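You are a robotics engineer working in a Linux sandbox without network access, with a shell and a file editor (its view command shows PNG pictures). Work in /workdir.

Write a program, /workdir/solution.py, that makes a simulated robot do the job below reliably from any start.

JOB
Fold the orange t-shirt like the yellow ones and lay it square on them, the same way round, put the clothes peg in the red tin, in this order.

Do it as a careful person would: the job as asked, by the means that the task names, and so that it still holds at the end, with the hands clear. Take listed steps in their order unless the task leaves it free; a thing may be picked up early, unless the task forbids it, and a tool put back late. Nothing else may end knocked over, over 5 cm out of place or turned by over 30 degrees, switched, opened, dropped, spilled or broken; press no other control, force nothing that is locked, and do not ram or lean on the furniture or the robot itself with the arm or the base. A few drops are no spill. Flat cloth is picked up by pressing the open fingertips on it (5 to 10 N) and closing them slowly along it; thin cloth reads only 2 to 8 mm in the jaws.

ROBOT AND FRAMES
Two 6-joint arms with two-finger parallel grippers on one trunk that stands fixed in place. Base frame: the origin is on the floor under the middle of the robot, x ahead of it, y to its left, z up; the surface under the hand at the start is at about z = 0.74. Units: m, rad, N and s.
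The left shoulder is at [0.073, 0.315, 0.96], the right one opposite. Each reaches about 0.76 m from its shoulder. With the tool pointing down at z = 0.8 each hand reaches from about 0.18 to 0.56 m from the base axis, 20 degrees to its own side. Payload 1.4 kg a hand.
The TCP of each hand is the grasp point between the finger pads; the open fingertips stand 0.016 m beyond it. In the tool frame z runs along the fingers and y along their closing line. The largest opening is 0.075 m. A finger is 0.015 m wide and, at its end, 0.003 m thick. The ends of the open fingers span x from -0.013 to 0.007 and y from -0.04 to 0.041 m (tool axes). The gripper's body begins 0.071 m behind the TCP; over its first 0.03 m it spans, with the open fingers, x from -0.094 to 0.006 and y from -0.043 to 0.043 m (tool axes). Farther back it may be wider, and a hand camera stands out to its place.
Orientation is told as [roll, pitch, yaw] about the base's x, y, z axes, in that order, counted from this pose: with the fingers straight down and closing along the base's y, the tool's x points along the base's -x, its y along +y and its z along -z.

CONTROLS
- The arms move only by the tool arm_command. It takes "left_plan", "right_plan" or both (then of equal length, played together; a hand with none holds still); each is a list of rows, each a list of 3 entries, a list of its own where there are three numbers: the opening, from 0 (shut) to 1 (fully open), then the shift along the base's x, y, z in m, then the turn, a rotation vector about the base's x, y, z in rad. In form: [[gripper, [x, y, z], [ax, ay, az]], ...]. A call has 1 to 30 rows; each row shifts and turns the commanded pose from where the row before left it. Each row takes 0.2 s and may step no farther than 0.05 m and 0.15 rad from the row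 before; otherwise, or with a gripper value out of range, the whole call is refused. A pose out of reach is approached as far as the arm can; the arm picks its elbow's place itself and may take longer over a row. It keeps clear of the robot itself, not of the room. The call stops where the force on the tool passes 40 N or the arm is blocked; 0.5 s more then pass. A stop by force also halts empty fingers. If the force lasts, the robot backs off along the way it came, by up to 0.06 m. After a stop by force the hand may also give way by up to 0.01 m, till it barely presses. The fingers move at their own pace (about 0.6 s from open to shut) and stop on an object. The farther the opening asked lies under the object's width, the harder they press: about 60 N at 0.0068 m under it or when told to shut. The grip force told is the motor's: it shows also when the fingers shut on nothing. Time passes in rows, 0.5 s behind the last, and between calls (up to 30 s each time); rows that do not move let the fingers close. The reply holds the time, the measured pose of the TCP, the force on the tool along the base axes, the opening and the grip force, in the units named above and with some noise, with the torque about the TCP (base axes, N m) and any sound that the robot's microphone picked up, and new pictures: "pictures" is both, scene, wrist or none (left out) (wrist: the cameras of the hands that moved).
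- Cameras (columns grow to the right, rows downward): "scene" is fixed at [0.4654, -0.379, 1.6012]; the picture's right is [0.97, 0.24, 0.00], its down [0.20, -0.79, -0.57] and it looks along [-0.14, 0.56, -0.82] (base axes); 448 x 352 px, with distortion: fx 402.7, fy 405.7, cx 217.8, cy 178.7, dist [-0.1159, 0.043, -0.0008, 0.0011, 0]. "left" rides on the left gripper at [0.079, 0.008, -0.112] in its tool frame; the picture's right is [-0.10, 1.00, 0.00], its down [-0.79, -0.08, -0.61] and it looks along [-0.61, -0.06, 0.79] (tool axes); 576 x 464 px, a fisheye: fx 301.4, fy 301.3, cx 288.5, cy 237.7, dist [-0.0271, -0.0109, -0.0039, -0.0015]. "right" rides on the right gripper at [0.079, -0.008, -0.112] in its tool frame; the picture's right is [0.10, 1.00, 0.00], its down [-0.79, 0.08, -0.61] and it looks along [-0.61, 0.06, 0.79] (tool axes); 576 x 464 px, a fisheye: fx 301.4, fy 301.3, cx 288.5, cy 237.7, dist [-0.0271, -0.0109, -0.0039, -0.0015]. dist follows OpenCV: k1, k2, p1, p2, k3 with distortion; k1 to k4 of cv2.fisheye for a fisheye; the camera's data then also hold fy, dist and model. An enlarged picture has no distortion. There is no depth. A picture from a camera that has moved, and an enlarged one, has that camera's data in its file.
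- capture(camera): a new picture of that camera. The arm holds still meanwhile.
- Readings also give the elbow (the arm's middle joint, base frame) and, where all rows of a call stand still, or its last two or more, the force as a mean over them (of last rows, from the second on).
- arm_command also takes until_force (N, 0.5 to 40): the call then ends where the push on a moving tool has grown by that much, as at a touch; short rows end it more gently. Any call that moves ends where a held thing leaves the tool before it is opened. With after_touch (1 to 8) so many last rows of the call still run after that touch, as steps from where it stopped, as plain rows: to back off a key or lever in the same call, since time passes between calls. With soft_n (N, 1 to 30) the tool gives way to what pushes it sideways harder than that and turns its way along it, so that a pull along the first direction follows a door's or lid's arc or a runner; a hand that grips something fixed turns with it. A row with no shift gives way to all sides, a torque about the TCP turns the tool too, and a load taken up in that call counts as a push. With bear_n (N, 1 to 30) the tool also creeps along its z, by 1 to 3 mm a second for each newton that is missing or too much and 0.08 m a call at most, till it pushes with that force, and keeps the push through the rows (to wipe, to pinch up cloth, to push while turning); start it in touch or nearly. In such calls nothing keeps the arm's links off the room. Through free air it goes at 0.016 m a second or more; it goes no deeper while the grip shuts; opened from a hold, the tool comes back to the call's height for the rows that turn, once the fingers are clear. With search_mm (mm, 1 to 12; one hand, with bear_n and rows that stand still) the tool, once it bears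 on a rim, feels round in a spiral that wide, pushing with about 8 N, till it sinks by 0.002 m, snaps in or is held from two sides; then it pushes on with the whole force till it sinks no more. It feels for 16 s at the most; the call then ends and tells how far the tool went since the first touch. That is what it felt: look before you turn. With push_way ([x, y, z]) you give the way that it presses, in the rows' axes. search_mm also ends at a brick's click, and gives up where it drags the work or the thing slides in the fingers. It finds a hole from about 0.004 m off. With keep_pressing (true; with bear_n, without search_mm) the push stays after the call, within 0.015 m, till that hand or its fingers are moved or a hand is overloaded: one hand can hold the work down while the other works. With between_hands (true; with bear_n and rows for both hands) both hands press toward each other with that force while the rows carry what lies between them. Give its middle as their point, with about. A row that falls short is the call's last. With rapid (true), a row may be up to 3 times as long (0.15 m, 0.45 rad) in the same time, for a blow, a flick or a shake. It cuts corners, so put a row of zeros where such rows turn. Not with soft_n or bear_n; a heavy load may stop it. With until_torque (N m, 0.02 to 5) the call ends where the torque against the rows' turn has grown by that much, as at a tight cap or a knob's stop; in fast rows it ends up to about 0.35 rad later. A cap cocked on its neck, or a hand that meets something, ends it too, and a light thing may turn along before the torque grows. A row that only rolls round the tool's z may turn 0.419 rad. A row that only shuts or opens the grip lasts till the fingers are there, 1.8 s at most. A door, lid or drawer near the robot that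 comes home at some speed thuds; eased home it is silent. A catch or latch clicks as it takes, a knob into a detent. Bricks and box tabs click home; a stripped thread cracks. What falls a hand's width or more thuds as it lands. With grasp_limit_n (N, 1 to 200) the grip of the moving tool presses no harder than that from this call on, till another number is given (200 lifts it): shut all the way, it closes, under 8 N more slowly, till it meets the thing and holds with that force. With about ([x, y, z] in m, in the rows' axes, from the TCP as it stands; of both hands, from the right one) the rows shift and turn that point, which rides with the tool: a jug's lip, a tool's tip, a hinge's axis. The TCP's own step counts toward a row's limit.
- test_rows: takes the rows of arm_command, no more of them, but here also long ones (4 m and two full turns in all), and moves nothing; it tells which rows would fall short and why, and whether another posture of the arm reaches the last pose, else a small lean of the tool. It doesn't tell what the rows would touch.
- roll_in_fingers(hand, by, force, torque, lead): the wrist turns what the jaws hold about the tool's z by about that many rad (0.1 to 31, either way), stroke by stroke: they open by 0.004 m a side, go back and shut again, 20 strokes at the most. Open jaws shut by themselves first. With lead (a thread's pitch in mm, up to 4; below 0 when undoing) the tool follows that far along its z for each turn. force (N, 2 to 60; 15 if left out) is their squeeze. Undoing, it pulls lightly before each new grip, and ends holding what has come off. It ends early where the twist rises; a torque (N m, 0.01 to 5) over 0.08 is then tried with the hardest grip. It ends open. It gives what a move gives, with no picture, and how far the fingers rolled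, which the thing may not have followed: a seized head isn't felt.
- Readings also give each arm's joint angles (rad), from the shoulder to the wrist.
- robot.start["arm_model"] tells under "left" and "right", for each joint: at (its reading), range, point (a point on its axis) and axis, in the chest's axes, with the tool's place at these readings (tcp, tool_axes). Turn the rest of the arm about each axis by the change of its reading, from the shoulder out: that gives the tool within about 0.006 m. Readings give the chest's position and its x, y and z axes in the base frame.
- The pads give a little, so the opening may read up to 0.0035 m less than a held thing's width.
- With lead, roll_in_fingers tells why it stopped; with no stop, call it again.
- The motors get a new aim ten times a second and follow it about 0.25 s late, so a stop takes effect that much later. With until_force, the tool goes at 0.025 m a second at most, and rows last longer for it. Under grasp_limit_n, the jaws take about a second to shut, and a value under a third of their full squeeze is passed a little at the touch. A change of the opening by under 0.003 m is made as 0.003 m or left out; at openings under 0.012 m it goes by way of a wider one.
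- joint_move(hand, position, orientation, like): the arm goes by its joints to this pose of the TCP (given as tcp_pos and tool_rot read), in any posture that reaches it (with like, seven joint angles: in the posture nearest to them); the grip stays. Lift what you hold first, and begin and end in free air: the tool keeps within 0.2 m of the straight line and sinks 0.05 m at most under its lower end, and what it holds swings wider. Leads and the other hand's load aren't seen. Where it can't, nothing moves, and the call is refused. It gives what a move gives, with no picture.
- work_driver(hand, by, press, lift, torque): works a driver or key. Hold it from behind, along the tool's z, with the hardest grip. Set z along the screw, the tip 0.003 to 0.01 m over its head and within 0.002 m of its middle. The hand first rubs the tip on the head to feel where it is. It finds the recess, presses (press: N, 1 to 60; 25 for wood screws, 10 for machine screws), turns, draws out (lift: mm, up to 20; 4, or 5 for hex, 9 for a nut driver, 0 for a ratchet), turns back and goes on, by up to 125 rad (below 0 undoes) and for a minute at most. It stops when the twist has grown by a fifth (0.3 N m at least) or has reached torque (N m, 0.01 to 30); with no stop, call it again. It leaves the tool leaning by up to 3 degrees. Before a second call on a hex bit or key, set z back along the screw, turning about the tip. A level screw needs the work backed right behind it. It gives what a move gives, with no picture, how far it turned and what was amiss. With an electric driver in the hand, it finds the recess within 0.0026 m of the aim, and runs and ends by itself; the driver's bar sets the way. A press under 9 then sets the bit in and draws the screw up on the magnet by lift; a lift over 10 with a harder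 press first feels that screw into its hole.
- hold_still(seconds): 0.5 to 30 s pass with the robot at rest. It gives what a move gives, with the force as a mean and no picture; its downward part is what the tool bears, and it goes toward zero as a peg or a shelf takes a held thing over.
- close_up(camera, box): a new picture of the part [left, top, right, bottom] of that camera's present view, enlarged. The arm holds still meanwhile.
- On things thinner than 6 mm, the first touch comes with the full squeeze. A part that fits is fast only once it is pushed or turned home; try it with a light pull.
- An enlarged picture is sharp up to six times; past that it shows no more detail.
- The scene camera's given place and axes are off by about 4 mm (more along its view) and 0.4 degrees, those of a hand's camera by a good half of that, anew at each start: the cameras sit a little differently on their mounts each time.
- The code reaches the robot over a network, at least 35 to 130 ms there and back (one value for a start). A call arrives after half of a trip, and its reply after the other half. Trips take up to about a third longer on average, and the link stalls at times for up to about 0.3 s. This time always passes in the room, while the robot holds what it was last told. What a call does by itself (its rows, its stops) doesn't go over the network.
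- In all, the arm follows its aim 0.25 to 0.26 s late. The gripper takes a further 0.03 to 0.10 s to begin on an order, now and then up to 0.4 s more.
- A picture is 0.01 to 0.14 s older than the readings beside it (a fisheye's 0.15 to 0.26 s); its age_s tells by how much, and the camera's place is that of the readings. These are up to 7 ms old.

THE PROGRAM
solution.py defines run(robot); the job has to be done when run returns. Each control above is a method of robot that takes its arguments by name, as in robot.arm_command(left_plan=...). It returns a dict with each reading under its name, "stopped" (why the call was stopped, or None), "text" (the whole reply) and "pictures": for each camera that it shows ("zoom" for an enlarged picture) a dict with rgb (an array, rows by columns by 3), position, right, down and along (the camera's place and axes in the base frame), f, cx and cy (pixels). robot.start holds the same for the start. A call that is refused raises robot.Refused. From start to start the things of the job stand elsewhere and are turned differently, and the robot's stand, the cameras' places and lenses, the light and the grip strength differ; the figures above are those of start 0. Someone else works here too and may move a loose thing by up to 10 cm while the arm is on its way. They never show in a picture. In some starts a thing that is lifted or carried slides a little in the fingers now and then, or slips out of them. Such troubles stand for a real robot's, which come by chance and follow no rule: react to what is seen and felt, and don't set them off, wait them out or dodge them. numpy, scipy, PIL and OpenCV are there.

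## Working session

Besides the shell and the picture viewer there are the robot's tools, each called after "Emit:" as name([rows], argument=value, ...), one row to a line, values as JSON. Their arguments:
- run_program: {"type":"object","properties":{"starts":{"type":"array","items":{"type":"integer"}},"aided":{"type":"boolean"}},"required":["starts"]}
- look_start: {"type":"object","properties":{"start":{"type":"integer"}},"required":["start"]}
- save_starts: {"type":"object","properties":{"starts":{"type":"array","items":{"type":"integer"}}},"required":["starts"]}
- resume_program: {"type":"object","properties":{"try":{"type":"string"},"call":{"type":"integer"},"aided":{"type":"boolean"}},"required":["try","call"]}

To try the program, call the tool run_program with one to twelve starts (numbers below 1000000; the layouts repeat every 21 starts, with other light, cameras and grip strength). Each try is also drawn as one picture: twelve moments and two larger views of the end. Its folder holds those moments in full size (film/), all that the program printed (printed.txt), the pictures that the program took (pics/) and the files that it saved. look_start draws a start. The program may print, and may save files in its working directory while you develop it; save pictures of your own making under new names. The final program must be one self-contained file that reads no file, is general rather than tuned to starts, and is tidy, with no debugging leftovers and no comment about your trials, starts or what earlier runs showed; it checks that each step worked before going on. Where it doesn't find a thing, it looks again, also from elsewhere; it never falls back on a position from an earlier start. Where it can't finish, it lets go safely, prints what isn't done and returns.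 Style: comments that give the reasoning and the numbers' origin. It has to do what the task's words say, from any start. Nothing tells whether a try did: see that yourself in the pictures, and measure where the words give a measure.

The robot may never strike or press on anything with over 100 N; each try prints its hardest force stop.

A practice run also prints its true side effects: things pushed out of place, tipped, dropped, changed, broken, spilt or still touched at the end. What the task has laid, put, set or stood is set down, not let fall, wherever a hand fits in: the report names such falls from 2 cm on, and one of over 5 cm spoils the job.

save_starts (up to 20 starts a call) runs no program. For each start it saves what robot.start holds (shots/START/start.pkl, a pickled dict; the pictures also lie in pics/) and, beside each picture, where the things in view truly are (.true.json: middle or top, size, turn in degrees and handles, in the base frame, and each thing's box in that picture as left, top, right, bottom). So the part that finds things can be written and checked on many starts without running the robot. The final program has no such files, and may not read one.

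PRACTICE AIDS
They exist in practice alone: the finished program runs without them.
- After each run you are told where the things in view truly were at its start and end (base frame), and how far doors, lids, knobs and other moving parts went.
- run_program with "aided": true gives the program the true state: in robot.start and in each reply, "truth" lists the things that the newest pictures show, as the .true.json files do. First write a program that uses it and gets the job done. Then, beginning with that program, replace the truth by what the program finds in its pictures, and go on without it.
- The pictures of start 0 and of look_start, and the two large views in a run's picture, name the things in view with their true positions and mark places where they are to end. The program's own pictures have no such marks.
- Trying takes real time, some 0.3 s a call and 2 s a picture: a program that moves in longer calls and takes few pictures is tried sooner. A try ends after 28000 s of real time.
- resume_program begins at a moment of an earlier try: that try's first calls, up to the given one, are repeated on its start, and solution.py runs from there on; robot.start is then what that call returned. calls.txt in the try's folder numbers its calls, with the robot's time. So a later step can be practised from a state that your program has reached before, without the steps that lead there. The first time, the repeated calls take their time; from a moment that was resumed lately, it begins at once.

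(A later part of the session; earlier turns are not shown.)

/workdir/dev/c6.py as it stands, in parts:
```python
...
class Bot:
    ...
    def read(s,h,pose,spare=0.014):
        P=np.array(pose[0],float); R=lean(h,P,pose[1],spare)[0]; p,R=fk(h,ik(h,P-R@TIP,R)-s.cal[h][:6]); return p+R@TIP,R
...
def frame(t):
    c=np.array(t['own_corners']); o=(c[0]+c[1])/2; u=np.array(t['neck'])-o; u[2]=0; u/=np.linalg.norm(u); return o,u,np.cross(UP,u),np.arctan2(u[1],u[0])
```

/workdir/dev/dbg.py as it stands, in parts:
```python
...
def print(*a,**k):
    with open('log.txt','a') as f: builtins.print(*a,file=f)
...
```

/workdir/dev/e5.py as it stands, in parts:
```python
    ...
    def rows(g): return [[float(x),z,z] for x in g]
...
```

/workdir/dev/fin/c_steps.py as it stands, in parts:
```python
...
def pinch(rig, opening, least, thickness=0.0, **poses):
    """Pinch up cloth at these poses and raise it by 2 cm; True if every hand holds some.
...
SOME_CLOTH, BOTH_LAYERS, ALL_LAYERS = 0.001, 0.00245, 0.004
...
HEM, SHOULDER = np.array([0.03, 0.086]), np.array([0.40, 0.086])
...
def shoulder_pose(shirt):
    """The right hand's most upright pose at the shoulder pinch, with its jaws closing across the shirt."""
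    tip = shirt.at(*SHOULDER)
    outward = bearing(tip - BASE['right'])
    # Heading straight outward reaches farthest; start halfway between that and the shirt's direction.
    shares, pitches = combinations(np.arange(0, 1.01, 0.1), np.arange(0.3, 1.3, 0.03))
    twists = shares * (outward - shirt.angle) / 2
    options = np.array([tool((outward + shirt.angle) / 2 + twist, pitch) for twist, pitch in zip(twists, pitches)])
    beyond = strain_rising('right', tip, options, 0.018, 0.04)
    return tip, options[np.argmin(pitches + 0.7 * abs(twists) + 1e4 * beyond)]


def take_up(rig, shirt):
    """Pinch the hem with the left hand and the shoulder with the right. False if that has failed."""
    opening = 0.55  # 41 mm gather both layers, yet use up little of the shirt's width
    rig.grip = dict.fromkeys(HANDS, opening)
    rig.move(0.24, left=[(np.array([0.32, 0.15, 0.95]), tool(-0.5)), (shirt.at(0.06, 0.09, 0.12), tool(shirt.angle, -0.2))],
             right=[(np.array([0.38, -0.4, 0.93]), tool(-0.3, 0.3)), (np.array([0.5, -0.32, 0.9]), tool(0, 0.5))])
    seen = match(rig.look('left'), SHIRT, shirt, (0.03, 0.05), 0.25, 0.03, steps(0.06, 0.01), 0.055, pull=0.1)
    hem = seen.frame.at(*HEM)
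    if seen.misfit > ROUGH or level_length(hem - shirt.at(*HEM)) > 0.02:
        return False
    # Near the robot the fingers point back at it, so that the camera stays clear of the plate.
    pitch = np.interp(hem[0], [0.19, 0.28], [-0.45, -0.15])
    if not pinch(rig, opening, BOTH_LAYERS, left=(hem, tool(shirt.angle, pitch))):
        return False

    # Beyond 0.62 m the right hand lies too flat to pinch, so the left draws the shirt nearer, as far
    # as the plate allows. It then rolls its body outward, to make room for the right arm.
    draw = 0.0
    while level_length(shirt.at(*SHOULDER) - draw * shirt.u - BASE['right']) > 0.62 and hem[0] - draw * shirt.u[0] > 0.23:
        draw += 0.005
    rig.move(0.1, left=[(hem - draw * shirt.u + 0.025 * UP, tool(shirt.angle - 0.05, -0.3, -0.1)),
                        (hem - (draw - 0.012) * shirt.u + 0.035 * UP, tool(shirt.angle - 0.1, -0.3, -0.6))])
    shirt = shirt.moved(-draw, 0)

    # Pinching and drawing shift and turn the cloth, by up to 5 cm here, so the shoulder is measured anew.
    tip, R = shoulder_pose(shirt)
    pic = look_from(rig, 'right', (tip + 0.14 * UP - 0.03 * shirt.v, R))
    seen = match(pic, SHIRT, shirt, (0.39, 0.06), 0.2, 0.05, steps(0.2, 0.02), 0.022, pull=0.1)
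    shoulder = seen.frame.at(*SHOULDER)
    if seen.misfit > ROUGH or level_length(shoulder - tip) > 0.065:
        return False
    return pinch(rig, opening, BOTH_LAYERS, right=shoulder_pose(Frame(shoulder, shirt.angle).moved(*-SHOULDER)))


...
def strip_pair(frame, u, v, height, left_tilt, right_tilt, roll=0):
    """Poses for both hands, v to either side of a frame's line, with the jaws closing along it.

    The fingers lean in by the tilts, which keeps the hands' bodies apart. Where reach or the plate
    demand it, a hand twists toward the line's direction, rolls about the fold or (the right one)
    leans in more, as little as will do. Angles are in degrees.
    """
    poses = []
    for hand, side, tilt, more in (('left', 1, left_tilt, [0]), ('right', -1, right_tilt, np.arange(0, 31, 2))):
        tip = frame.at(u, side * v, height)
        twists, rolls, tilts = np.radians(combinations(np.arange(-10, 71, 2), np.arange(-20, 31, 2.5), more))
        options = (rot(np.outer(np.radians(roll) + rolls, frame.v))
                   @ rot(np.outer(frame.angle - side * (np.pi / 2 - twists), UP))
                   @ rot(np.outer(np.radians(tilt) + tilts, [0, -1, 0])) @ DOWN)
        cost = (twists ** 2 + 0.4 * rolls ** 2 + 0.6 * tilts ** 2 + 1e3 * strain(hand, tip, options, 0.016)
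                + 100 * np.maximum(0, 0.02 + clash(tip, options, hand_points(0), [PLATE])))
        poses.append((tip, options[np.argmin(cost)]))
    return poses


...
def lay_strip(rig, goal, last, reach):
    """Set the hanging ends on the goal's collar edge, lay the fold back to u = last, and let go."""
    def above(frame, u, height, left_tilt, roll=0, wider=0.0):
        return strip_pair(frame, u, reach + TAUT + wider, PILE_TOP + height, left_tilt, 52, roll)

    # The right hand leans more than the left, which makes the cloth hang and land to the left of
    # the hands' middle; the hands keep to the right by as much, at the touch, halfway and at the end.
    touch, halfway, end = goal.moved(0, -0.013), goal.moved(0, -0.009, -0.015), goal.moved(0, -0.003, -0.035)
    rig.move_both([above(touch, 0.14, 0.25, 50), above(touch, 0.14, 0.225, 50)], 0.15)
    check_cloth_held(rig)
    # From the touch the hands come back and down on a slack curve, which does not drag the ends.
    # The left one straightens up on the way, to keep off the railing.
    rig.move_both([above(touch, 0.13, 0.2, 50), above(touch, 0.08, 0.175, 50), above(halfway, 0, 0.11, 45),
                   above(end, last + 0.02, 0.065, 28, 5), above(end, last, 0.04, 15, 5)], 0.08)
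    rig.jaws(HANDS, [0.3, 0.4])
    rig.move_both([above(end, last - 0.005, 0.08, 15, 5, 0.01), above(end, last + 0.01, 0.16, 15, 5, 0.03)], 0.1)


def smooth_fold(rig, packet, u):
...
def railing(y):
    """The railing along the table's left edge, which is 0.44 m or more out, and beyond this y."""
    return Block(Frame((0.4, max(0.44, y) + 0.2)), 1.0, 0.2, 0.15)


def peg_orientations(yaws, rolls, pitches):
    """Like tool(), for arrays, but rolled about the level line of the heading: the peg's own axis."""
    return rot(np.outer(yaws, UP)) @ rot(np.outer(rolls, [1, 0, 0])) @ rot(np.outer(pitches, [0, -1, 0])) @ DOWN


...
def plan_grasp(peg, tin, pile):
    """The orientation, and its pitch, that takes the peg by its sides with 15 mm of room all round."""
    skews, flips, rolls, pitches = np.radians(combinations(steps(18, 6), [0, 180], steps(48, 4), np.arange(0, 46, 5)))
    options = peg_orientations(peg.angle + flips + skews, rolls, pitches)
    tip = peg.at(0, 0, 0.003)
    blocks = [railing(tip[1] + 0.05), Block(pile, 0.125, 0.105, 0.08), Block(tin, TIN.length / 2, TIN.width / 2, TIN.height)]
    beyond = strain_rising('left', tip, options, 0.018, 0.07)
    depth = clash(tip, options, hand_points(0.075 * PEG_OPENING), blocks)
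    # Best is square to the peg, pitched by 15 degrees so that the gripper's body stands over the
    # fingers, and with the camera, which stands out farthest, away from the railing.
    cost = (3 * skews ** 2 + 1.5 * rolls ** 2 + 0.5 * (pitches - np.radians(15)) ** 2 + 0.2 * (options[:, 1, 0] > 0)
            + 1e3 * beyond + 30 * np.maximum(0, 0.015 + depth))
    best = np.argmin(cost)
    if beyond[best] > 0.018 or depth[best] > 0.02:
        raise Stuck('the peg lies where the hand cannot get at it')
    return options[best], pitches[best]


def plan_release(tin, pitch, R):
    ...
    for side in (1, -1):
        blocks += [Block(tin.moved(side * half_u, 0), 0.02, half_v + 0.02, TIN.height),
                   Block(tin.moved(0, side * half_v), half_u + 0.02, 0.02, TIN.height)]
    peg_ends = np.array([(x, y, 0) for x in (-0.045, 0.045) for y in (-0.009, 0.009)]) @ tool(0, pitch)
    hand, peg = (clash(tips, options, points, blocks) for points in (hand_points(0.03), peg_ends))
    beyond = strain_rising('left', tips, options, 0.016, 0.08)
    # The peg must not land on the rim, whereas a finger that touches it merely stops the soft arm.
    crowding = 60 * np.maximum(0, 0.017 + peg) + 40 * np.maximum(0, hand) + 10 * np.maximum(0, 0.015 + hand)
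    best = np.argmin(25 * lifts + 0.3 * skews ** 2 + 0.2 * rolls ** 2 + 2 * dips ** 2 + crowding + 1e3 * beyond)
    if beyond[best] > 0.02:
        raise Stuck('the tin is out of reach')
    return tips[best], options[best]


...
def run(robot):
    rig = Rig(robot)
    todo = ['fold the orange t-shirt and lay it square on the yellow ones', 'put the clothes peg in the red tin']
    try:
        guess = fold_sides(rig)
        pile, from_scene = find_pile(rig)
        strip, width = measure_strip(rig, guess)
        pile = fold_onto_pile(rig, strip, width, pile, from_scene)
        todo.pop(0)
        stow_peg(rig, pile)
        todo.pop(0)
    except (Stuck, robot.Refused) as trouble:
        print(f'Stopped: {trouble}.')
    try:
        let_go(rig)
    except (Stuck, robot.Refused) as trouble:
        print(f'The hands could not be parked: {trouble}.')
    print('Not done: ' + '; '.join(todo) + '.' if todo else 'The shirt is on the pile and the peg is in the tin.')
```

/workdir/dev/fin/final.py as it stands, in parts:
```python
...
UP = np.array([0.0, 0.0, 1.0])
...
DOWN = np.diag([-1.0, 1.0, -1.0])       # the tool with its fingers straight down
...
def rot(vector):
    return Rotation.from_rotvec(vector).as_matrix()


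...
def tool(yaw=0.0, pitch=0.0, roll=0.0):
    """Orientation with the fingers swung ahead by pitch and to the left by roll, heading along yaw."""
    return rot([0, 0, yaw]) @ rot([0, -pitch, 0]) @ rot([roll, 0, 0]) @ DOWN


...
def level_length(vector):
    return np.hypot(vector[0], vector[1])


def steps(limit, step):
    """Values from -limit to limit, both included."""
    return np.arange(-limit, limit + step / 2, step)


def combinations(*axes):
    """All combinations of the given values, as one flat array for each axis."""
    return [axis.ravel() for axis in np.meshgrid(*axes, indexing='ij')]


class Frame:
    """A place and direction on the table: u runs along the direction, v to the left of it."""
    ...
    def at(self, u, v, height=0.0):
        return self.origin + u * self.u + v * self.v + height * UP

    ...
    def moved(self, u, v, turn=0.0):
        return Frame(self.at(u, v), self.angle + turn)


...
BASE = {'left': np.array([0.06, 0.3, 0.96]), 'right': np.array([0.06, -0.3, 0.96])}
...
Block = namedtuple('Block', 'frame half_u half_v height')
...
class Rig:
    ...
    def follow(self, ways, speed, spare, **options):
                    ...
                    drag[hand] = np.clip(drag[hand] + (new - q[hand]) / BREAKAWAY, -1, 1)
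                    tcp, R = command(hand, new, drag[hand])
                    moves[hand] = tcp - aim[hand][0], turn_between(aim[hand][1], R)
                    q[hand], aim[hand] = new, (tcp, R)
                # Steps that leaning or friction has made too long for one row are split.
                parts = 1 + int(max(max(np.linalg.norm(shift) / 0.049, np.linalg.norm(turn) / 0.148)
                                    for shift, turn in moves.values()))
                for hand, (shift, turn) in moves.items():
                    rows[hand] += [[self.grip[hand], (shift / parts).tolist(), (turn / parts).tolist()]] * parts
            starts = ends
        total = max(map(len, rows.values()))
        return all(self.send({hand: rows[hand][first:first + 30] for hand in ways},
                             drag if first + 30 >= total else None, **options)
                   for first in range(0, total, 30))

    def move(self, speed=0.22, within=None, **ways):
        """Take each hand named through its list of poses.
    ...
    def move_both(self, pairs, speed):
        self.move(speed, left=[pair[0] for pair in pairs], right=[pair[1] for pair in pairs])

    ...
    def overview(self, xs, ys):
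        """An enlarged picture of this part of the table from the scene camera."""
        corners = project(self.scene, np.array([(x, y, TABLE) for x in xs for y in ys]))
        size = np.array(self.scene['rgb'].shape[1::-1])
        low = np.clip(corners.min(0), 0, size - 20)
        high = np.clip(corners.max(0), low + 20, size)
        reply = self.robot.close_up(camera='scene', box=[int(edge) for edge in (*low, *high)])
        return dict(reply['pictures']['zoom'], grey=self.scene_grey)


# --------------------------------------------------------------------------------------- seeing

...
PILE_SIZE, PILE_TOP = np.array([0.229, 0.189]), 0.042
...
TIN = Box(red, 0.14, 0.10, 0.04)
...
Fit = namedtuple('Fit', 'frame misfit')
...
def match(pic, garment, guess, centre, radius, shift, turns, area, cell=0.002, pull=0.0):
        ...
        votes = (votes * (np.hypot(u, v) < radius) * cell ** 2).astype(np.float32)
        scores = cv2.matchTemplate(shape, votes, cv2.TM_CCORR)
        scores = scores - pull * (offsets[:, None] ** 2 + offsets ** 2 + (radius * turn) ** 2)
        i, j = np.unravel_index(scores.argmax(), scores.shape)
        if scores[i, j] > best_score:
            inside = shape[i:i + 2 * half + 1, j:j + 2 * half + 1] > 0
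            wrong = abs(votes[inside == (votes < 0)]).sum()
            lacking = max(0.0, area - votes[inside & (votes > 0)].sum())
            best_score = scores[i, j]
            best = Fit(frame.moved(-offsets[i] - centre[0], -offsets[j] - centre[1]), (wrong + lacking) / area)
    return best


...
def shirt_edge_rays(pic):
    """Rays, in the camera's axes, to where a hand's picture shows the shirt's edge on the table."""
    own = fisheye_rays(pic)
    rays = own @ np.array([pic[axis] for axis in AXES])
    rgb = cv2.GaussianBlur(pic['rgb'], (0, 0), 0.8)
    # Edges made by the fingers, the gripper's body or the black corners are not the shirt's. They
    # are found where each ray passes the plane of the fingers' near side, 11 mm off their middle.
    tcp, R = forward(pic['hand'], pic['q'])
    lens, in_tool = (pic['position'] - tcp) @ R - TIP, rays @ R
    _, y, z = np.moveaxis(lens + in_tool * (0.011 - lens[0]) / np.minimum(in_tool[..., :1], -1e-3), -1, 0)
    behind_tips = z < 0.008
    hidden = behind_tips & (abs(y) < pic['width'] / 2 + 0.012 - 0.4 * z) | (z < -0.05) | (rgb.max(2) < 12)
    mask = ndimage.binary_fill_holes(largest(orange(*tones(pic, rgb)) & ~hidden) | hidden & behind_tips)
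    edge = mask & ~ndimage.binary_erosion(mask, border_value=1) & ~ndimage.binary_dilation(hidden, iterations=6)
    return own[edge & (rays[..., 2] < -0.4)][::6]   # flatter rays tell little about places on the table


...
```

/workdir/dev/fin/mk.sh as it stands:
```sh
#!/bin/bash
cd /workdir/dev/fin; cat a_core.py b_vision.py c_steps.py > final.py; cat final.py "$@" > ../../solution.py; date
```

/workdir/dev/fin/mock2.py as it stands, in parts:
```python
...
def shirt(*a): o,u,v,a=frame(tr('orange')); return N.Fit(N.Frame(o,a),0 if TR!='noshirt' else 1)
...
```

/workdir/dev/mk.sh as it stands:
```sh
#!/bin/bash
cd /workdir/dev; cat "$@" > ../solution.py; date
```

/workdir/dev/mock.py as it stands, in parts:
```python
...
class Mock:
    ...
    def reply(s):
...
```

```bash
cd /workdir/dev/fin; python3 - <<'E'
def sub(f,pairs):
    s=open(f).read()
    for a,b in pairs:
        assert s.count(a)==1,(f,a,s.count(a))
        s=s.replace(a,b)
    open(f,'w').write(s)
sub('a_core.py',[
("""                    rows[hand] += [[self.grip[hand], (shift / parts).tolist(), (turn / parts).tolist()]] * parts
""","""                    row = [self.grip[hand], (shift / parts).tolist(), (turn / parts).tolist()]
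                    rows[hand] += [row] * parts
"""),
("""        return dict(reply['pictures']['zoom'], grey=self.scene_grey)

""","""        return dict(reply['pictures']['zoom'], grey=self.scene_grey)


"""),
])
sub('b_vision.py',[
("""            best_score = scores[i, j]
            best = Fit(frame.moved(-offsets[i] - centre[0], -offsets[j] - centre[1]), (wrong + lacking) / area)
""","""            found = frame.moved(-offsets[i] - centre[0], -offsets[j] - centre[1])
            best_score, best = scores[i, j], Fit(found, (wrong + lacking) / area)
"""),
("""    edge = mask & ~ndimage.binary_erosion(mask, border_value=1) & ~ndimage.binary_dilation(hidden, iterations=6)
""","""    edge = mask & ~ndimage.binary_erosion(mask, border_value=1)
    edge &= ~ndimage.binary_dilation(hidden, iterations=6)
"""),
])
sub('c_steps.py',[
("""    options = np.array([tool((outward + shirt.angle) / 2 + twist, pitch) for twist, pitch in zip(twists, pitches)])
""","""    options = np.array(list(map(tool, (outward + shirt.angle) / 2 + twists, pitches)))
"""),
("""    rig.move(0.24, left=[(np.array([0.32, 0.15, 0.95]), tool(-0.5)), (shirt.at(0.06, 0.09, 0.12), tool(shirt.angle, -0.2))],
             right=[(np.array([0.38, -0.4, 0.93]), tool(-0.3, 0.3)), (np.array([0.5, -0.32, 0.9]), tool(0, 0.5))])
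""","""    # The left hand goes to look at the hem's corner; the right one waits beside the shoulder.
    rig.move_both([((np.array([0.32, 0.15, 0.95]), tool(-0.5)), (np.array([0.38, -0.4, 0.93]), tool(-0.3, 0.3))),
                   ((shirt.at(0.06, 0.09, 0.12), tool(shirt.angle, -0.2)), (np.array([0.5, -0.32, 0.9]), tool(0, 0.5)))], 0.24)
""".replace("""    rig.move_both([((np.array([0.32, 0.15, 0.95]), tool(-0.5)), (np.array([0.38, -0.4, 0.93]), tool(-0.3, 0.3))),
                   ((shirt.at(0.06, 0.09, 0.12), tool(shirt.angle, -0.2)), (np.array([0.5, -0.32, 0.9]), tool(0, 0.5)))], 0.24)
""","""    left = [(np.array([0.32, 0.15, 0.95]), tool(-0.5)), (shirt.at(0.06, 0.09, 0.12), tool(shirt.angle, -0.2))]
    right = [(np.array([0.38, -0.4, 0.93]), tool(-0.3, 0.3)), (np.array([0.5, -0.32, 0.9]), tool(0, 0.5))]
    rig.move(0.24, left=left, right=right)
""")),
("""    while level_length(shirt.at(*SHOULDER) - draw * shirt.u - BASE['right']) > 0.62 and hem[0] - draw * shirt.u[0] > 0.23:
""","""    while (level_length(shirt.at(*SHOULDER) - draw * shirt.u - BASE['right']) > 0.62
           and hem[0] - draw * shirt.u[0] > 0.23):
"""),
("""    return pinch(rig, opening, BOTH_LAYERS, right=shoulder_pose(Frame(shoulder, shirt.angle).moved(*-SHOULDER)))
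""","""    shirt = Frame(shoulder, shirt.angle).moved(*-SHOULDER)
    return pinch(rig, opening, BOTH_LAYERS, right=shoulder_pose(shirt))
"""),
("""    for hand, side, tilt, more in (('left', 1, left_tilt, [0]), ('right', -1, right_tilt, np.arange(0, 31, 2))):
        tip = frame.at(u, side * v, height)
""","""    for hand, side, tilt in (('left', 1, left_tilt), ('right', -1, right_tilt)):
        tip = frame.at(u, side * v, height)
        more = np.arange(0, 31, 2) if hand == 'right' else [0]
"""),
("""    rig.move_both([above(end, last - 0.005, 0.08, 15, 5, 0.01), above(end, last + 0.01, 0.16, 15, 5, 0.03)], 0.1)
""","""    rig.move_both([above(end, last - 0.005, 0.08, 15, 5, 0.01),
                   above(end, last + 0.01, 0.16, 15, 5, 0.03)], 0.1)
"""),
("""    return rot(np.outer(yaws, UP)) @ rot(np.outer(rolls, [1, 0, 0])) @ rot(np.outer(pitches, [0, -1, 0])) @ DOWN
""","""    return (rot(np.outer(yaws, UP)) @ rot(np.outer(rolls, [1, 0, 0]))
            @ rot(np.outer(pitches, [0, -1, 0])) @ DOWN)
"""),
("""    skews, flips, rolls, pitches = np.radians(combinations(steps(18, 6), [0, 180], steps(48, 4), np.arange(0, 46, 5)))
""","""    skews, flips, rolls, pitches = np.radians(
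        combinations(steps(18, 6), [0, 180], steps(48, 4), np.arange(0, 46, 5)))
"""),
("""    blocks = [railing(tip[1] + 0.05), Block(pile, 0.125, 0.105, 0.08), Block(tin, TIN.length / 2, TIN.width / 2, TIN.height)]
""","""    blocks = [railing(tip[1] + 0.05), Block(pile, *(PILE_SIZE / 2 + 0.01), 2 * PILE_TOP),
              Block(tin, TIN.length / 2, TIN.width / 2, TIN.height)]
"""),
("""    cost = (3 * skews ** 2 + 1.5 * rolls ** 2 + 0.5 * (pitches - np.radians(15)) ** 2 + 0.2 * (options[:, 1, 0] > 0)
            + 1e3 * beyond + 30 * np.maximum(0, 0.015 + depth))
""","""    cost = (3 * skews ** 2 + 1.5 * rolls ** 2 + 0.5 * (pitches - np.radians(15)) ** 2
            + 0.2 * (options[:, 1, 0] > 0) + 1e3 * beyond + 30 * np.maximum(0, 0.015 + depth))
"""),
("""    best = np.argmin(25 * lifts + 0.3 * skews ** 2 + 0.2 * rolls ** 2 + 2 * dips ** 2 + crowding + 1e3 * beyond)
""","""    awkward = 0.3 * skews ** 2 + 0.2 * rolls ** 2 + 2 * dips ** 2
    best = np.argmin(25 * lifts + awkward + crowding + 1e3 * beyond)
"""),
("""    todo = ['fold the orange t-shirt and lay it square on the yellow ones', 'put the clothes peg in the red tin']
""","""    todo = ['fold the orange t-shirt and lay it square on the yellow ones',
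            'put the clothes peg in the red tin']
"""),
("""    print('Not done: ' + '; '.join(todo) + '.' if todo else 'The shirt is on the pile and the peg is in the tin.')
""","""    if todo:
        print('Not done: ' + '; '.join(todo) + '.')
    else:
        print('The shirt is on the pile and the peg is in the tin.')
"""),
("""Block(pile, *(PILE_SIZE / 2 + 0.01), 2 * PILE_TOP)""","""Block(pile, *(PILE_SIZE / 2 + 0.01), PILE_TOP + 0.038)"""),
])
E
./mk.sh w1.py; awk 'length>110{print FILENAME":"FNR": "length": "$0}' a_core.py b_vision.py c_steps.py; grep -n -B3 -A1 '^# -----' final.py | cut -c1-60 | head -80; cat m2.sh; sed -n 1,200p mock2.py
```

```text
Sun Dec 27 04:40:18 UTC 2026
34-    """A step has failed in a way that trying again will 
35-
36-
37:# -------------------------------------------------------
38-
--
94-        return Frame(self.at(u, v), self.angle + turn)
95-
96-
97:# -------------------------------------------------------
98-
--
214-    return np.maximum.reduce(depths)
215-
216-
217:# ------------------------------------------------------
218-
--
400-
401-
402-
403:# ------------------------------------------------------
404-
--
671-    return ((inside > 0.25 * PEG.length * PEG.width) & (
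672-
673-
674:# ------------------------------------------------------
675-
--
736-    return unpack(x) if all(agreeing.count(hand) >= 4 fo
737-
738-
739:# ------------------------------------------------------
740-
--
851-        raise Stuck('the shirt has slipped out of the fi
852-
853-
854:# ------------------------------------------------------
855-
--
1014-    raise Stuck('the sides of the shirt have not folded
1015-
1016-
1017:# -----------------------------------------------------
1018-
--
1146-    raise Stuck('the folded shirt does not lie square o
1147-
1148-
1149:# -----------------------------------------------------
1150-
--
1298-    raise Stuck('the peg has not got into the tin')
1299-
1300-
1301:# -----------------------------------------------------
1302-
OMP_NUM_THREADS=1 python3 mock2.py "$@" 2>&1 | sed -e 's/The shirt is on the pile and the peg is in the tin/OK/' -e "s/'//g" | awk '/^   time/{print; next}{printf "%s ",$0}' | cut -c1-520
"mock2.py STARTS [trouble]: final.py on a kinematic stand-in"
import sys,os,inspect; sys.path.insert(0,'/workdir/dev'); os.chdir('..')
src=open('mock.py').read(); exec(src[:src.index("src=open(")].replace("builtins.print('      TIGHT',","builtins.print('TIGHT',where(),").replace(",[np.round(fk(h,s.q[h])[0],2).tolist() for h in SIDES])",",end='; ')"))
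sys.path.insert(0,'fin'); import final as N
def where(): return [f'{f.function}:{f.lineno}' for f in inspect.stack() if f.filename.endswith('final.py') and f.function not in('send','follow','move','<genexpr>','move_both','jaws','press','look_from')][0]
class M2(Mock):
    def arm_command(s,**k):
        r=super().arm_command(**k)
        for h in SIDES:
            if s.L[h+'_width']<=0.003: s.L[h+'_width']=r[h+'_width']=s.held(h)
        w=where()
        if w.startswith('put_in_tin') and 0.4<k['left_plan'][-1][0]<0.5: s.inside=True
        q=s.q['left']
        if abs(q[5])>2.09 or abs(s.q['right'][5])>2.09: print('ROLL LIMIT',w,end='; ')
        if TR=='force' and w.startswith('fold_onto') and s.L['time']>105 and not s.hit: s.hit=True; r['stopped']='the force on the tool passed its limit at 40 N'
        return r
    def held(s,h):
        st=[f.function for f in inspect.stack()]
        if TR=='slip' and 'put_in_tin' in st and not s.hit: s.hit=True; return 0.
        if TR=='cloth' and 'lay_on_sides' in st: return 0.
        if TR=='nopinch': return 0.
        return 0.016 if 'stow_peg' in st else 0.006
    def capture(s,camera): r=s.reply(); r['pictures']={camera:s.start['pictures'][camera]}; return r
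TR=sys.argv[2] if len(sys.argv)>2 else ''
def tr(n): return max([t for t in M.start['truth'] if t['name'].startswith(n)],key=lambda t:t.get('centre',[0,0,0])[2])
def shirt(*a): o,u,v,a=frame(tr('orange')); return N.Fit(N.Frame(o,a),0 if TR!='noshirt' else 1)
def once(tag):
    if TR==tag and not M.hit: M.hit=True; return False
    return True
N.fit_shirt=shirt; N.match=lambda pic,g,guess,*a,**k:N.Fit(guess,0 if a[1]>0.22 or once('shoulder') else 1)
N.solve_errors=lambda p,g:({h:np.full(12,1e-6) for h in SIDES},g) if once('cal') else None
N.fit_pile=lambda p,n:N.Fit(N.Frame(tr('folded')['centre'],D(tr('folded')['yaw']+90)),0 if TR!='nopile' else 1)
N.fit_strip=lambda p,g:(g,0.445,0.19) if once('strip') else None; N.lies_square=lambda *a:once('square'); N.tin_is_there=lambda *a:once('tin'); N.peg_in_tin=lambda *a:M.inside
N.fit_peg=lambda *a:N.Fit(N.Frame(tr('clothes')['centre'],D(tr('clothes')['yaw'])),0) if TR!='nopeg' else N.Fit(None,np.inf)
N.fit_tin=lambda *a:N.Fit(N.Frame(tr('peg tin')['top'],D(tr('peg tin')['yaw'])),0) if TR!='notin' else N.Fit(None,np.inf)
for n in sys.argv[1].split(','):
    M=M2(int(n)); M.inside=M.hit=False; print(n,TR,end=': '); N.run(M); print('   time',round(M.L['time']),'calls',M.n)
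```

```bash
cd /workdir/dev/fin; python3 - <<'E'
s=open('a_core.py').read().rstrip('\n')+'\n\n\n'; open('a_core.py','w').write(s)
E
./mk.sh w1.py; sed -n 396,405p final.py; nproc; for g in 0,1,2,3,4,5 6,7,8,9,10 11,12,13,14,15 16,17,18,19,20; do bash m2.sh $g > /tmp/m_$g.txt & done; wait; cat /tmp/m_*.txt; rm /tmp/m_*.txt
```

```text
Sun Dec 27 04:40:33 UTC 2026
        low = np.clip(corners.min(0), 0, size - 20)
        high = np.clip(corners.max(0), low + 20, size)
        reply = self.robot.close_up(camera='scene', box=[int(edge) for edge in (*low, *high)])
        return dict(reply['pictures']['zoom'], grey=self.scene_grey)


# --------------------------------------------------------------------------------------- seeing

def project(pic, points):
    """Pixels (column, row) of points in the base frame; far outside for what is out of view."""
2
0 : TIGHT pinch:836 {arms: 14}; TIGHT pinch:837 {arms: 14}; TIGHT pinch:841 {arms: 15}; TIGHT lift_strip:1082 {arms: 17}; TIGHT lay_strip:1102 {left: 14}; OK.    time 160 calls 108
1 : TIGHT pinch:836 {arms: 14}; TIGHT pinch:837 {arms: 14}; TIGHT pinch:841 {arms: 15}; TIGHT lift_strip:1082 {arms: 17}; TIGHT lay_strip:1099 {right: 16}; TIGHT lay_strip:1101 {right: 16}; OK.    time 161 calls 108
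2 : TIGHT pinch:836 {arms: 14}; TIGHT pinch:837 {arms: 14}; TIGHT pinch:841 {arms: 15}; TIGHT lift_strip:1082 {arms: 17}; TIGHT lay_strip:1099 {left: 19, right: 13}; TIGHT lay_strip:1101 {left: 19, right: 13}; TIGHT lay_strip:1102 {left: 16, right: 10}; OK.    time 162 calls 108
3 : TIGHT pinch:837 {left: 13}; TIGHT pinch:839 {left: 12}; TIGHT pinch:841 {left: 12}; TIGHT pinch:836 {arms: 15}; TIGHT pinch:837 {arms: 14}; TIGHT pinch:841 {arms: 15}; TIGHT lift_strip:1082 {arms: 17}; TIGHT lay_strip:1099 {left: 17, right: 19}; TIGHT lay_strip:1101 {left: 17, right: 19}; TIGHT lay_strip:1102 {left: 13}; OK.    time 160 calls 108
4 : TIGHT pinch:836 {arms: 14}; TIGHT pinch:837 {arms: 14}; TIGHT pinch:841 {arms: 15}; TIGHT lift_strip:1082 {arms: 17}; OK.    time 161 calls 108
5 : TIGHT pinch:837 {left: 19}; TIGHT pinch:839 {left: 19}; TIGHT pinch:841 {left: 19}; TIGHT pinch:836 {arms: 15}; TIGHT pinch:837 {arms: 14}; TIGHT pinch:841 {arms: 15}; TIGHT lift_strip:1082 {arms: 17}; TIGHT lay_strip:1099 {right: 15}; TIGHT lay_strip:1101 {right: 15}; TIGHT lay_strip:1102 {right: 10}; OK.    time 162 calls 108
11 : TIGHT pinch:836 {arms: 14}; TIGHT pinch:837 {arms: 14}; TIGHT pinch:841 {arms: 15}; TIGHT lift_strip:1082 {arms: 17}; TIGHT lay_strip:1099 {right: 7}; TIGHT lay_strip:1101 {right: 7}; TIGHT lay_strip:1102 {right: 17}; OK.    time 162 calls 108
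12 : TIGHT pinch:837 {left: 13}; TIGHT pinch:839 {left: 12}; TIGHT pinch:841 {left: 12}; TIGHT pinch:836 {arms: 15}; TIGHT pinch:837 {arms: 15}; TIGHT pinch:841 {arms: 15}; TIGHT lay_strip:1099 {left: 19, right: 13}; TIGHT lay_strip:1101 {left: 19, right: 13}; TIGHT lay_strip:1102 {left: 15, right: 10}; OK.    time 160 calls 108
13 : TIGHT pinch:836 {arms: 14}; TIGHT pinch:837 {arms: 14}; TIGHT pinch:841 {arms: 15}; TIGHT lift_strip:1082 {arms: 17}; OK.    time 161 calls 108
14 : TIGHT pinch:839 {left: 19}; TIGHT pinch:841 {left: 19}; TIGHT pinch:836 {arms: 14}; TIGHT pinch:837 {arms: 14}; TIGHT pinch:841 {arms: 15}; TIGHT lift_strip:1082 {arms: 17}; TIGHT lay_strip:1099 {left: 13, right: 13}; TIGHT lay_strip:1101 {left: 13, right: 13}; TIGHT lay_strip:1102 {left: 8, right: 19}; OK.    time 161 calls 108
15 : TIGHT pinch:837 {left: 19}; TIGHT pinch:839 {left: 18}; TIGHT pinch:836 {arms: 15}; TIGHT pinch:837 {arms: 14}; TIGHT pinch:841 {arms: 15}; TIGHT lift_strip:1082 {arms: 17}; TIGHT lay_strip:1099 {right: 8}; TIGHT lay_strip:1101 {right: 8}; TIGHT lay_strip:1102 {right: 18}; OK.    time 160 calls 108
16 : TIGHT pinch:836 {arms: 14}; TIGHT pinch:837 {arms: 14}; TIGHT pinch:841 {arms: 15}; TIGHT lift_strip:1082 {arms: 17}; TIGHT lay_strip:1099 {right: 5}; TIGHT lay_strip:1101 {right: 5}; TIGHT lay_strip:1102 {right: 11}; OK.    time 160 calls 108
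17 : TIGHT pinch:836 {arms: 14}; TIGHT pinch:837 {arms: 14}; TIGHT pinch:841 {arms: 15}; TIGHT lift_strip:1082 {arms: 17}; OK.    time 162 calls 108
18 : TIGHT pinch:837 {left: 18}; TIGHT pinch:839 {left: 17}; TIGHT pinch:836 {arms: 14}; TIGHT pinch:837 {arms: 14}; TIGHT pinch:841 {arms: 15}; TIGHT lift_strip:1082 {arms: 17}; TIGHT lay_strip:1099 {left: 19, right: 6}; TIGHT lay_strip:1101 {left: 19, right: 6}; TIGHT lay_strip:1102 {left: 13, right: 16}; OK.    time 158 calls 108
19 : TIGHT pinch:836 {arms: 14}; TIGHT pinch:837 {arms: 14}; TIGHT pinch:841 {arms: 15}; TIGHT lift_strip:1082 {arms: 17}; OK.    time 161 calls 108
20 : TIGHT pinch:836 {arms: 14}; TIGHT pinch:837 {arms: 14}; TIGHT pinch:841 {arms: 15}; TIGHT lift_strip:1082 {arms: 17}; OK.    time 161 calls 108
6 : TIGHT pinch:836 {arms: 14}; TIGHT pinch:837 {arms: 14}; TIGHT pinch:841 {arms: 15}; TIGHT lift_strip:1082 {arms: 17}; TIGHT lay_strip:1099 {right: 18}; TIGHT lay_strip:1101 {right: 18}; TIGHT lay_strip:1102 {left: 18}; OK.    time 160 calls 108
7 : TIGHT pinch:836 {arms: 14}; TIGHT pinch:837 {arms: 14}; TIGHT pinch:841 {arms: 15}; TIGHT lift_strip:1082 {arms: 17}; OK.    time 161 calls 108
8 : TIGHT pinch:836 {arms: 14}; TIGHT pinch:837 {arms: 14}; TIGHT pinch:841 {arms: 15}; TIGHT lift_strip:1082 {arms: 17}; OK.    time 160 calls 108
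9 : TIGHT pinch:837 {left: 16}; TIGHT pinch:839 {left: 15}; TIGHT pinch:841 {left: 15}; TIGHT pinch:836 {arms: 14}; TIGHT pinch:837 {arms: 14}; TIGHT pinch:841 {arms: 15}; TIGHT lift_strip:1082 {arms: 17}; TIGHT lay_strip:1099 {right: 17}; TIGHT lay_strip:1101 {right: 17}; TIGHT lay_strip:1102 {left: 18}; OK.    time 160 calls 108
10 : TIGHT pinch:837 {left: 14}; TIGHT pinch:839 {left: 14}; TIGHT pinch:841 {left: 14}; TIGHT pinch:836 {arms: 15}; TIGHT pinch:837 {arms: 14}; TIGHT pinch:841 {arms: 15}; TIGHT lay_strip:1099 {right: 15}; TIGHT lay_strip:1101 {right: 15}; TIGHT lay_strip:1102 {right: 11}; OK.    time 161 calls 108
```

```bash
cd /workdir/dev/fin; for t in cal shoulder strip square tin slip force cloth nopinch noshirt nopile nopeg notin; do bash m2.sh 2,17 $t > /tmp/t_$t.txt & if (( $(jobs -r | wc -l) >= 4 )); then wait -n; fi; done; wait; cat /tmp/t_*.txt | cut -c1-330; rm /tmp/t_*.txt
```

```text
2 cal: TIGHT pinch:836 {arms: 14}; TIGHT pinch:837 {arms: 14}; TIGHT pinch:841 {arms: 15}; TIGHT lift_strip:1082 {arms: 17}; TIGHT lay_strip:1099 {left: 19, right: 13}; TIGHT lay_strip:1101 {left: 19, right: 13}; TIGHT lay_strip:1102 {left: 16, right: 10}; OK.    time 198 calls 141
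17 cal: TIGHT pinch:836 {arms: 14}; TIGHT pinch:837 {arms: 14}; TIGHT pinch:841 {arms: 15}; TIGHT lift_strip:1082 {arms: 17}; OK.    time 199 calls 141
2 cloth: Stopped: the shirt has slipped out of the fingers. TIGHT let_go:774 {left: 0}; TIGHT let_go:777 {left: 0}; TIGHT park:761 {left: 8}; Not done: fold the orange t-shirt and lay it square on the yellow ones; put the clothes peg in the red tin.    time 70 calls 52
17 cloth: Stopped: the shirt has slipped out of the fingers. TIGHT let_go:774 {left: 0}; TIGHT let_go:777 {left: 0}; TIGHT park:761 {left: 8}; Not done: fold the orange t-shirt and lay it square on the yellow ones; put the clothes peg in the red tin.    time 70 calls 52
2 force: TIGHT pinch:836 {arms: 14}; TIGHT pinch:837 {arms: 14}; TIGHT pinch:841 {arms: 15}; TIGHT lift_strip:1082 {arms: 17}; TIGHT lay_strip:1099 {left: 19, right: 13}; TIGHT lay_strip:1101 {left: 19, right: 13}; TIGHT lay_strip:1102 {left: 16, right: 10}; Stopped: a hand has met something in its way. Not done: fold the orange
17 force: TIGHT pinch:836 {arms: 14}; TIGHT pinch:837 {arms: 14}; TIGHT pinch:841 {arms: 15}; TIGHT lift_strip:1082 {arms: 17}; Stopped: a hand has met something in its way. Not done: fold the orange t-shirt and lay it square on the yellow ones; put the clothes peg in the red tin.    time 122 calls 73
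2 nopeg: TIGHT pinch:836 {arms: 14}; TIGHT pinch:837 {arms: 14}; TIGHT pinch:841 {arms: 15}; TIGHT lift_strip:1082 {arms: 17}; TIGHT lay_strip:1099 {left: 19, right: 13}; TIGHT lay_strip:1101 {left: 19, right: 13}; TIGHT lay_strip:1102 {left: 16, right: 10}; Stopped: the clothes peg is not to be seen. Not done: put the clothes p
17 nopeg: TIGHT pinch:836 {arms: 14}; TIGHT pinch:837 {arms: 14}; TIGHT pinch:841 {arms: 15}; TIGHT lift_strip:1082 {arms: 17}; Stopped: the clothes peg is not to be seen. Not done: put the clothes peg in the red tin.    time 150 calls 105
2 nopile: Stopped: the yellow pile is not to be seen. Not done: fold the orange t-shirt and lay it square on the yellow ones; put the clothes peg in the red tin.    time 91 calls 73
17 nopile: Stopped: the yellow pile is not to be seen. Not done: fold the orange t-shirt and lay it square on the yellow ones; put the clothes peg in the red tin.    time 92 calls 73
2 nopinch: TIGHT pinch:837 {left: 19}; TIGHT pinch:839 {left: 18}; TIGHT pinch:841 {left: 18}; TIGHT pinch:837 {left: 15}; TIGHT pinch:839 {left: 14}; TIGHT pinch:837 {left: 19}; TIGHT pinch:839 {left: 18}; TIGHT pinch:841 {left: 18}; TIGHT pinch:837 {left: 15}; TIGHT pinch:839 {left: 14}; TIGHT pinch:837 {left: 19}; TIGHT pinch
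17 nopinch: Stopped: the shirt could not be taken up. Not done: fold the orange t-shirt and lay it square on the yellow ones; put the clothes peg in the red tin.    time 136 calls 92
2 noshirt: Stopped: the orange shirt is not to be seen lying flat. Not done: fold the orange t-shirt and lay it square on the yellow ones; put the clothes peg in the red tin.    time 18 calls 10
17 noshirt: Stopped: the orange shirt is not to be seen lying flat. Not done: fold the orange t-shirt and lay it square on the yellow ones; put the clothes peg in the red tin.    time 18 calls 10
2 notin: TIGHT pinch:836 {arms: 14}; TIGHT pinch:837 {arms: 14}; TIGHT pinch:841 {arms: 15}; TIGHT lift_strip:1082 {arms: 17}; TIGHT lay_strip:1099 {left: 19, right: 13}; TIGHT lay_strip:1101 {left: 19, right: 13}; TIGHT lay_strip:1102 {left: 16, right: 10}; Stopped: the red tin is not to be seen. Not done: put the clothes peg i
17 notin: TIGHT pinch:836 {arms: 14}; TIGHT pinch:837 {arms: 14}; TIGHT pinch:841 {arms: 15}; TIGHT lift_strip:1082 {arms: 17}; Stopped: the red tin is not to be seen. Not done: put the clothes peg in the red tin.    time 150 calls 101
2 shoulder: TIGHT pinch:836 {arms: 14}; TIGHT pinch:837 {arms: 14}; TIGHT pinch:841 {arms: 15}; TIGHT lift_strip:1082 {arms: 17}; TIGHT lay_strip:1099 {left: 19, right: 13}; TIGHT lay_strip:1101 {left: 19, right: 13}; TIGHT lay_strip:1102 {left: 16, right: 10}; OK.    time 184 calls 122
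17 shoulder: TIGHT pinch:836 {arms: 14}; TIGHT pinch:837 {arms: 14}; TIGHT pinch:841 {arms: 15}; TIGHT lift_strip:1082 {arms: 17}; OK.    time 184 calls 122
2 slip: TIGHT pinch:836 {arms: 14}; TIGHT pinch:837 {arms: 14}; TIGHT pinch:841 {arms: 15}; TIGHT lift_strip:1082 {arms: 17}; TIGHT lay_strip:1099 {left: 19, right: 13}; TIGHT lay_strip:1101 {left: 19, right: 13}; TIGHT lay_strip:1102 {left: 16, right: 10}; OK.    time 179 calls 125
17 slip: TIGHT pinch:836 {arms: 14}; TIGHT pinch:837 {arms: 14}; TIGHT pinch:841 {arms: 15}; TIGHT lift_strip:1082 {arms: 17}; OK.    time 179 calls 125
2 square: TIGHT pinch:836 {arms: 14}; TIGHT pinch:837 {arms: 14}; TIGHT pinch:841 {arms: 15}; TIGHT lift_strip:1082 {arms: 17}; TIGHT lay_strip:1099 {left: 19, right: 13}; TIGHT lay_strip:1101 {left: 19, right: 13}; TIGHT lay_strip:1102 {left: 16, right: 10}; OK.    time 165 calls 111
17 square: TIGHT pinch:836 {arms: 14}; TIGHT pinch:837 {arms: 14}; TIGHT pinch:841 {arms: 15}; TIGHT lift_strip:1082 {arms: 17}; OK.    time 166 calls 111
2 strip: TIGHT pinch:836 {arms: 14}; TIGHT pinch:837 {arms: 14}; TIGHT pinch:841 {arms: 15}; TIGHT lift_strip:1082 {arms: 17}; TIGHT lay_strip:1099 {left: 19, right: 13}; TIGHT lay_strip:1101 {left: 19, right: 13}; TIGHT lay_strip:1102 {left: 16, right: 10}; OK.    time 167 calls 111
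17 strip: TIGHT pinch:836 {arms: 14}; TIGHT pinch:837 {arms: 14}; TIGHT pinch:841 {arms: 15}; TIGHT lift_strip:1082 {arms: 17}; OK.    time 167 calls 111
2 tin: TIGHT pinch:836 {arms: 14}; TIGHT pinch:837 {arms: 14}; TIGHT pinch:841 {arms: 15}; TIGHT lift_strip:1082 {arms: 17}; TIGHT lay_strip:1099 {left: 19, right: 13}; TIGHT lay_strip:1101 {left: 19, right: 13}; TIGHT lay_strip:1102 {left: 16, right: 10}; OK.    time 167 calls 116
17 tin: TIGHT pinch:836 {arms: 14}; TIGHT pinch:837 {arms: 14}; TIGHT pinch:841 {arms: 15}; TIGHT lift_strip:1082 {arms: 17}; OK.    time 167 calls 116
```

```bash
cd /workdir/dev/fin; for s in 393 394 392 380; do grep -h lay_strip /workdir/runs/035_start$s/log.txt | cut -c1-160; echo; done; OMP_NUM_THREADS=1 timeout 550 python3 t13.py 2>&1 | tail -25; tail -5 ../../solution.py
```

```text
135.4 lay_strip:1088 l[431,436,1006] r[19,-56,-73] F-1.6 w6.7 r[434,325,1003] r[-56,-64,137] F-1.1 w7.3 
140.6 lay_strip:1092 l[218,438,824] r[-15,-12,-70] F-0.1 w6.5 r[225,326,828] r[15,-53,83] F0.6 w7.3 
141.8 lay_strip:1094 l[222,448,822] r[-14,-9,-71] F0.2 w29.7 r[223,327,829] r[16,-53,83] F1.7 w30.2 
144.0 lay_strip:1095 l[234,478,941] r[-1,-12,-61] F-1.7 w29.7 r[232,295,941] r[7,-52,86] F-1.3 w30.2 

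142.6 lay_strip:1088 l[426,488,1000] r[18,-59,-66] F-0.9 w7.0 r[428,380,1005] r[-99,-74,161] F-0.1 w6.9 
147.7 lay_strip:1092 l[220,494,827] r[-31,-9,-71] F1.4 w6.8 r[227,381,830] r[29,-58,69] F1.4 w6.9 
148.9 lay_strip:1094 l[221,504,826] r[-31,-7,-73] F1.5 w29.8 r[220,381,829] r[32,-57,67] F1.0 w29.9 
151.0 lay_strip:1095 l[227,535,946] r[-4,-11,-56] F-0.9 w29.8 r[227,349,938] r[7,-54,85] F-2.5 w29.9 

141.9 lay_strip:1088 l[425,387,1008] r[13,-51,-76] F-0.8 w6.7 r[436,279,1014] r[-32,-71,123] F-1.1 w7.6 
147.2 lay_strip:1092 l[219,365,823] r[-8,-15,-81] F-0.4 w6.7 r[237,256,822] r[7,-54,92] F-0.1 w7.6 
148.9 lay_strip:1094 l[222,376,822] r[-7,-12,-81] F0.7 w29.7 r[238,259,824] r[7,-54,93] F0.1 w29.7 
151.3 lay_strip:1095 l[229,405,941] r[-3,-11,-72] F-2.1 w29.7 r[246,220,938] r[9,-52,92] F-2.1 w29.7 

135.9 lay_strip:1088 l[421,412,1007] r[27,-53,-84] F-2.4 w3.8 r[418,300,1009] r[-33,-66,115] F-1.9 w5.2 
141.0 lay_strip:1092 l[209,423,824] r[-14,-11,-78] F-0.7 w3.8 r[216,307,818] r[28,-50,68] F0.3 w5.2 
142.1 lay_strip:1094 l[215,432,821] r[-12,-9,-78] F-0.4 w29.9 r[211,310,823] r[31,-50,66] F1.1 w30.2 
144.7 lay_strip:1095 l[228,463,943] r[1,-11,-65] F-2.2 w29.9 r[216,281,941] r[13,-53,78] F-1.1 w30.2 

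303 1.3 shirt [ 198. -190.] 0.04 pileZ [ 7. -8.] 0.19 pileW [-12.   2.] 0.05 strip [256.  21.] 0.444 0.19 True [0, 1] [np.float64(0.03), np.float64(0.03)]
304 1 shirt [ 190. -235.] 0.04 pileZ [-5. 15.] 0.07 pileW [-9. 14.] 0.04 strip [257.  22.] 0.445 0.185 True [0, 1] [np.float64(0.04), np.float64(0.03)]
304 1.15 shirt [ 190. -233.] 0.05 pileZ [-5. 15.] 0.07 pileW [-9. 14.] 0.04 strip [257.  22.] 0.445 0.185 True [0, 1] [np.float64(0.04), np.float64(0.03)]
304 1.3 shirt [ 190. -235.] 0.05 pileZ [-5. 13.] 0.08 pileW [-9. 13.] 0.04 strip [257.  22.] 0.445 0.185 True [0, 1] [np.float64(0.04), np.float64(0.03)]
305 1 shirt [ 283. -257.] 0.04 pileZ [-14.   8.] 0.05 pileW [-16.  12.] 0.06 strip [248.  18.] 0.453 0.199 True [0, 1] [np.float64(0.04), np.float64(0.02)]
305 1.15 shirt [ 283. -257.] 0.05 pileZ [-14.   8.] 0.1 pileW [-16.  12.] 0.06 strip [248.  18.] 0.453 0.2 True [0, 1] [np.float64(0.04), np.float64(0.02)]
305 1.3 shirt [ 283. -257.] 0.05 pileZ [-14.   6.] 0.56 pileW [-16.  10.] 0.05 strip [248.  18.] 0.453 0.2 False [0, 1] [np.float64(0.04), np.float64(0.02)]
306 1 shirt [ 180. -214.] 0.06 pileZ [-9. 15.] 0.1 pileW [-23.  13.] 0.05 strip [253.  18.] 0.448 0.18 True [0, 1] [np.float64(0.05), np.float64(0.04)]
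306 1.15 shirt [ 180. -216.] 0.06 pileZ [-9. 15.] 0.1 pileW [-23.  13.] 0.05 strip [253.  18.] 0.448 0.181 True [0, 1] [np.float64(0.05), np.float64(0.04)]
306 1.3 shirt [ 180. -216.] 0.06 pileZ [-9. 15.] 0.12 pileW [-26.  17.] 0.06 strip [253.  18.] 0.448 0.18 True [0, 1] [np.float64(0.05), np.float64(0.04)]
307 1 shirt [ 334. -133.] 0.35 pileZ [  3. -19.] 0.09 pileW [-22.   8.] 0.07 strip [258.  22.] 0.448 0.195 True [0, 1] [np.float64(0.04), np.float64(0.01)]
307 1.15 shirt [ 334. -133.] 0.35 pileZ [  3. -19.] 0.09 pileW [-22.   9.] 0.07 strip [258.  22.] 0.448 0.195 True [0, 1] [np.float64(0.04), np.float64(0.01)]
307 1.3 shirt [ 334. -133.] 0.36 pileZ [  6. -19.] 0.14 pileW [-23.   8.] 0.06 strip [259.  22.] 0.448 0.195 True [0, 1] [np.float64(0.04), np.float64(0.0)]
308 1 shirt [ 212. -165.] 0.06 pileZ [-3.  9.] 0.04 pileW [-29.  16.] 0.06 strip [253.  20.] 0.447 0.195 True [0] [np.float64(0.05)]
308 1.15 shirt [ 211. -163.] 0.06 pileZ [-3.  9.] 0.04 pileW [-31.  16.] 0.06 strip [253.  21.] 0.447 0.195 True [0] [np.float64(0.04)]
308 1.3 shirt [ 208. -155.] 1.52 pileZ [-5. 17.] 0.19 pileW [-54. 261.] 1.06 NOSTRIP [204. 204. 200.] False [0] [np.float64(0.05)]
309 1 shirt [202. -97.] 0.17 pileZ [4. 5.] 0.29 pileW [ 1. -1.] 0.06 strip [257.  12.] 0.442 0.187 True [0, 1] [np.float64(0.02), np.float64(0.03)]
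309 1.15 shirt [202. -97.] 0.17 pileZ [4. 5.] 0.3 pileW [ 1. -1.] 0.06 strip [257.  12.] 0.442 0.187 True [0, 1] [np.float64(0.02), np.float64(0.02)]
309 1.3 shirt [202. -97.] 0.18 pileZ [4. 5.] 0.36 pileW [ 3. -1.] 0.05 strip [257.  12.] 0.442 0.187 True [0, 1] [np.float64(0.02), np.float64(0.04)]
310 1 shirt [ 230. -147.] 0.16 pileZ [ 7. -8.] 0.13 pileW [-10.   0.] 0.07 strip [258.  15.] 0.446 0.193 True [0, 1] [np.float64(0.01), np.float64(0.02)]
310 1.15 shirt [ 230. -147.] 0.17 pileZ [ 6. -8.] 0.16 pileW [-11.   1.] 0.07 strip [257.  15.] 0.447 0.193 True [0, 1] [np.float64(0.01), np.float64(0.02)]
310 1.3 shirt [ 230. -147.] 0.17 pileZ [ 8. 10.] 0.65 pileW [-10.   0.] 0.06 strip [256.  16.] 0.448 0.193 True [0, 1] [np.float64(0.01), np.float64(0.02)]
311 1 shirt [ 270. -176.] 0.03 pileZ [-247. -110.] 1.35 pileW [-40.  23.] 0.51 strip [253.  21.] 0.445 0.187 True [0, 1] [np.float64(0.02), np.float64(0.02)]
311 1.15 shirt [ 270. -178.] 0.04 pileZ [-247. -110.] 1.44 pileW [-40.  23.] 0.51 strip [253.  21.] 0.445 0.187 True [0, 1] [np.float64(0.02), np.float64(0.02)]
311 1.3 shirt [ 272. -182.] 0.06 pileZ [-247. -110.] 1.44 pileW [-40.  23.] 0.5 strip [253.  21.] 0.445 0.187 True [0, 1] [np.float64(0.02), np.float64(0.02)]
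_run = run
def run(robot):
    pickle.dump(robot.start.get('truth'), open('truth0.pkl', 'wb'))
    _run(robot)
    pickle.dump(robot.capture(camera='scene').get('truth'), open('truth1.pkl', 'wb'))
```

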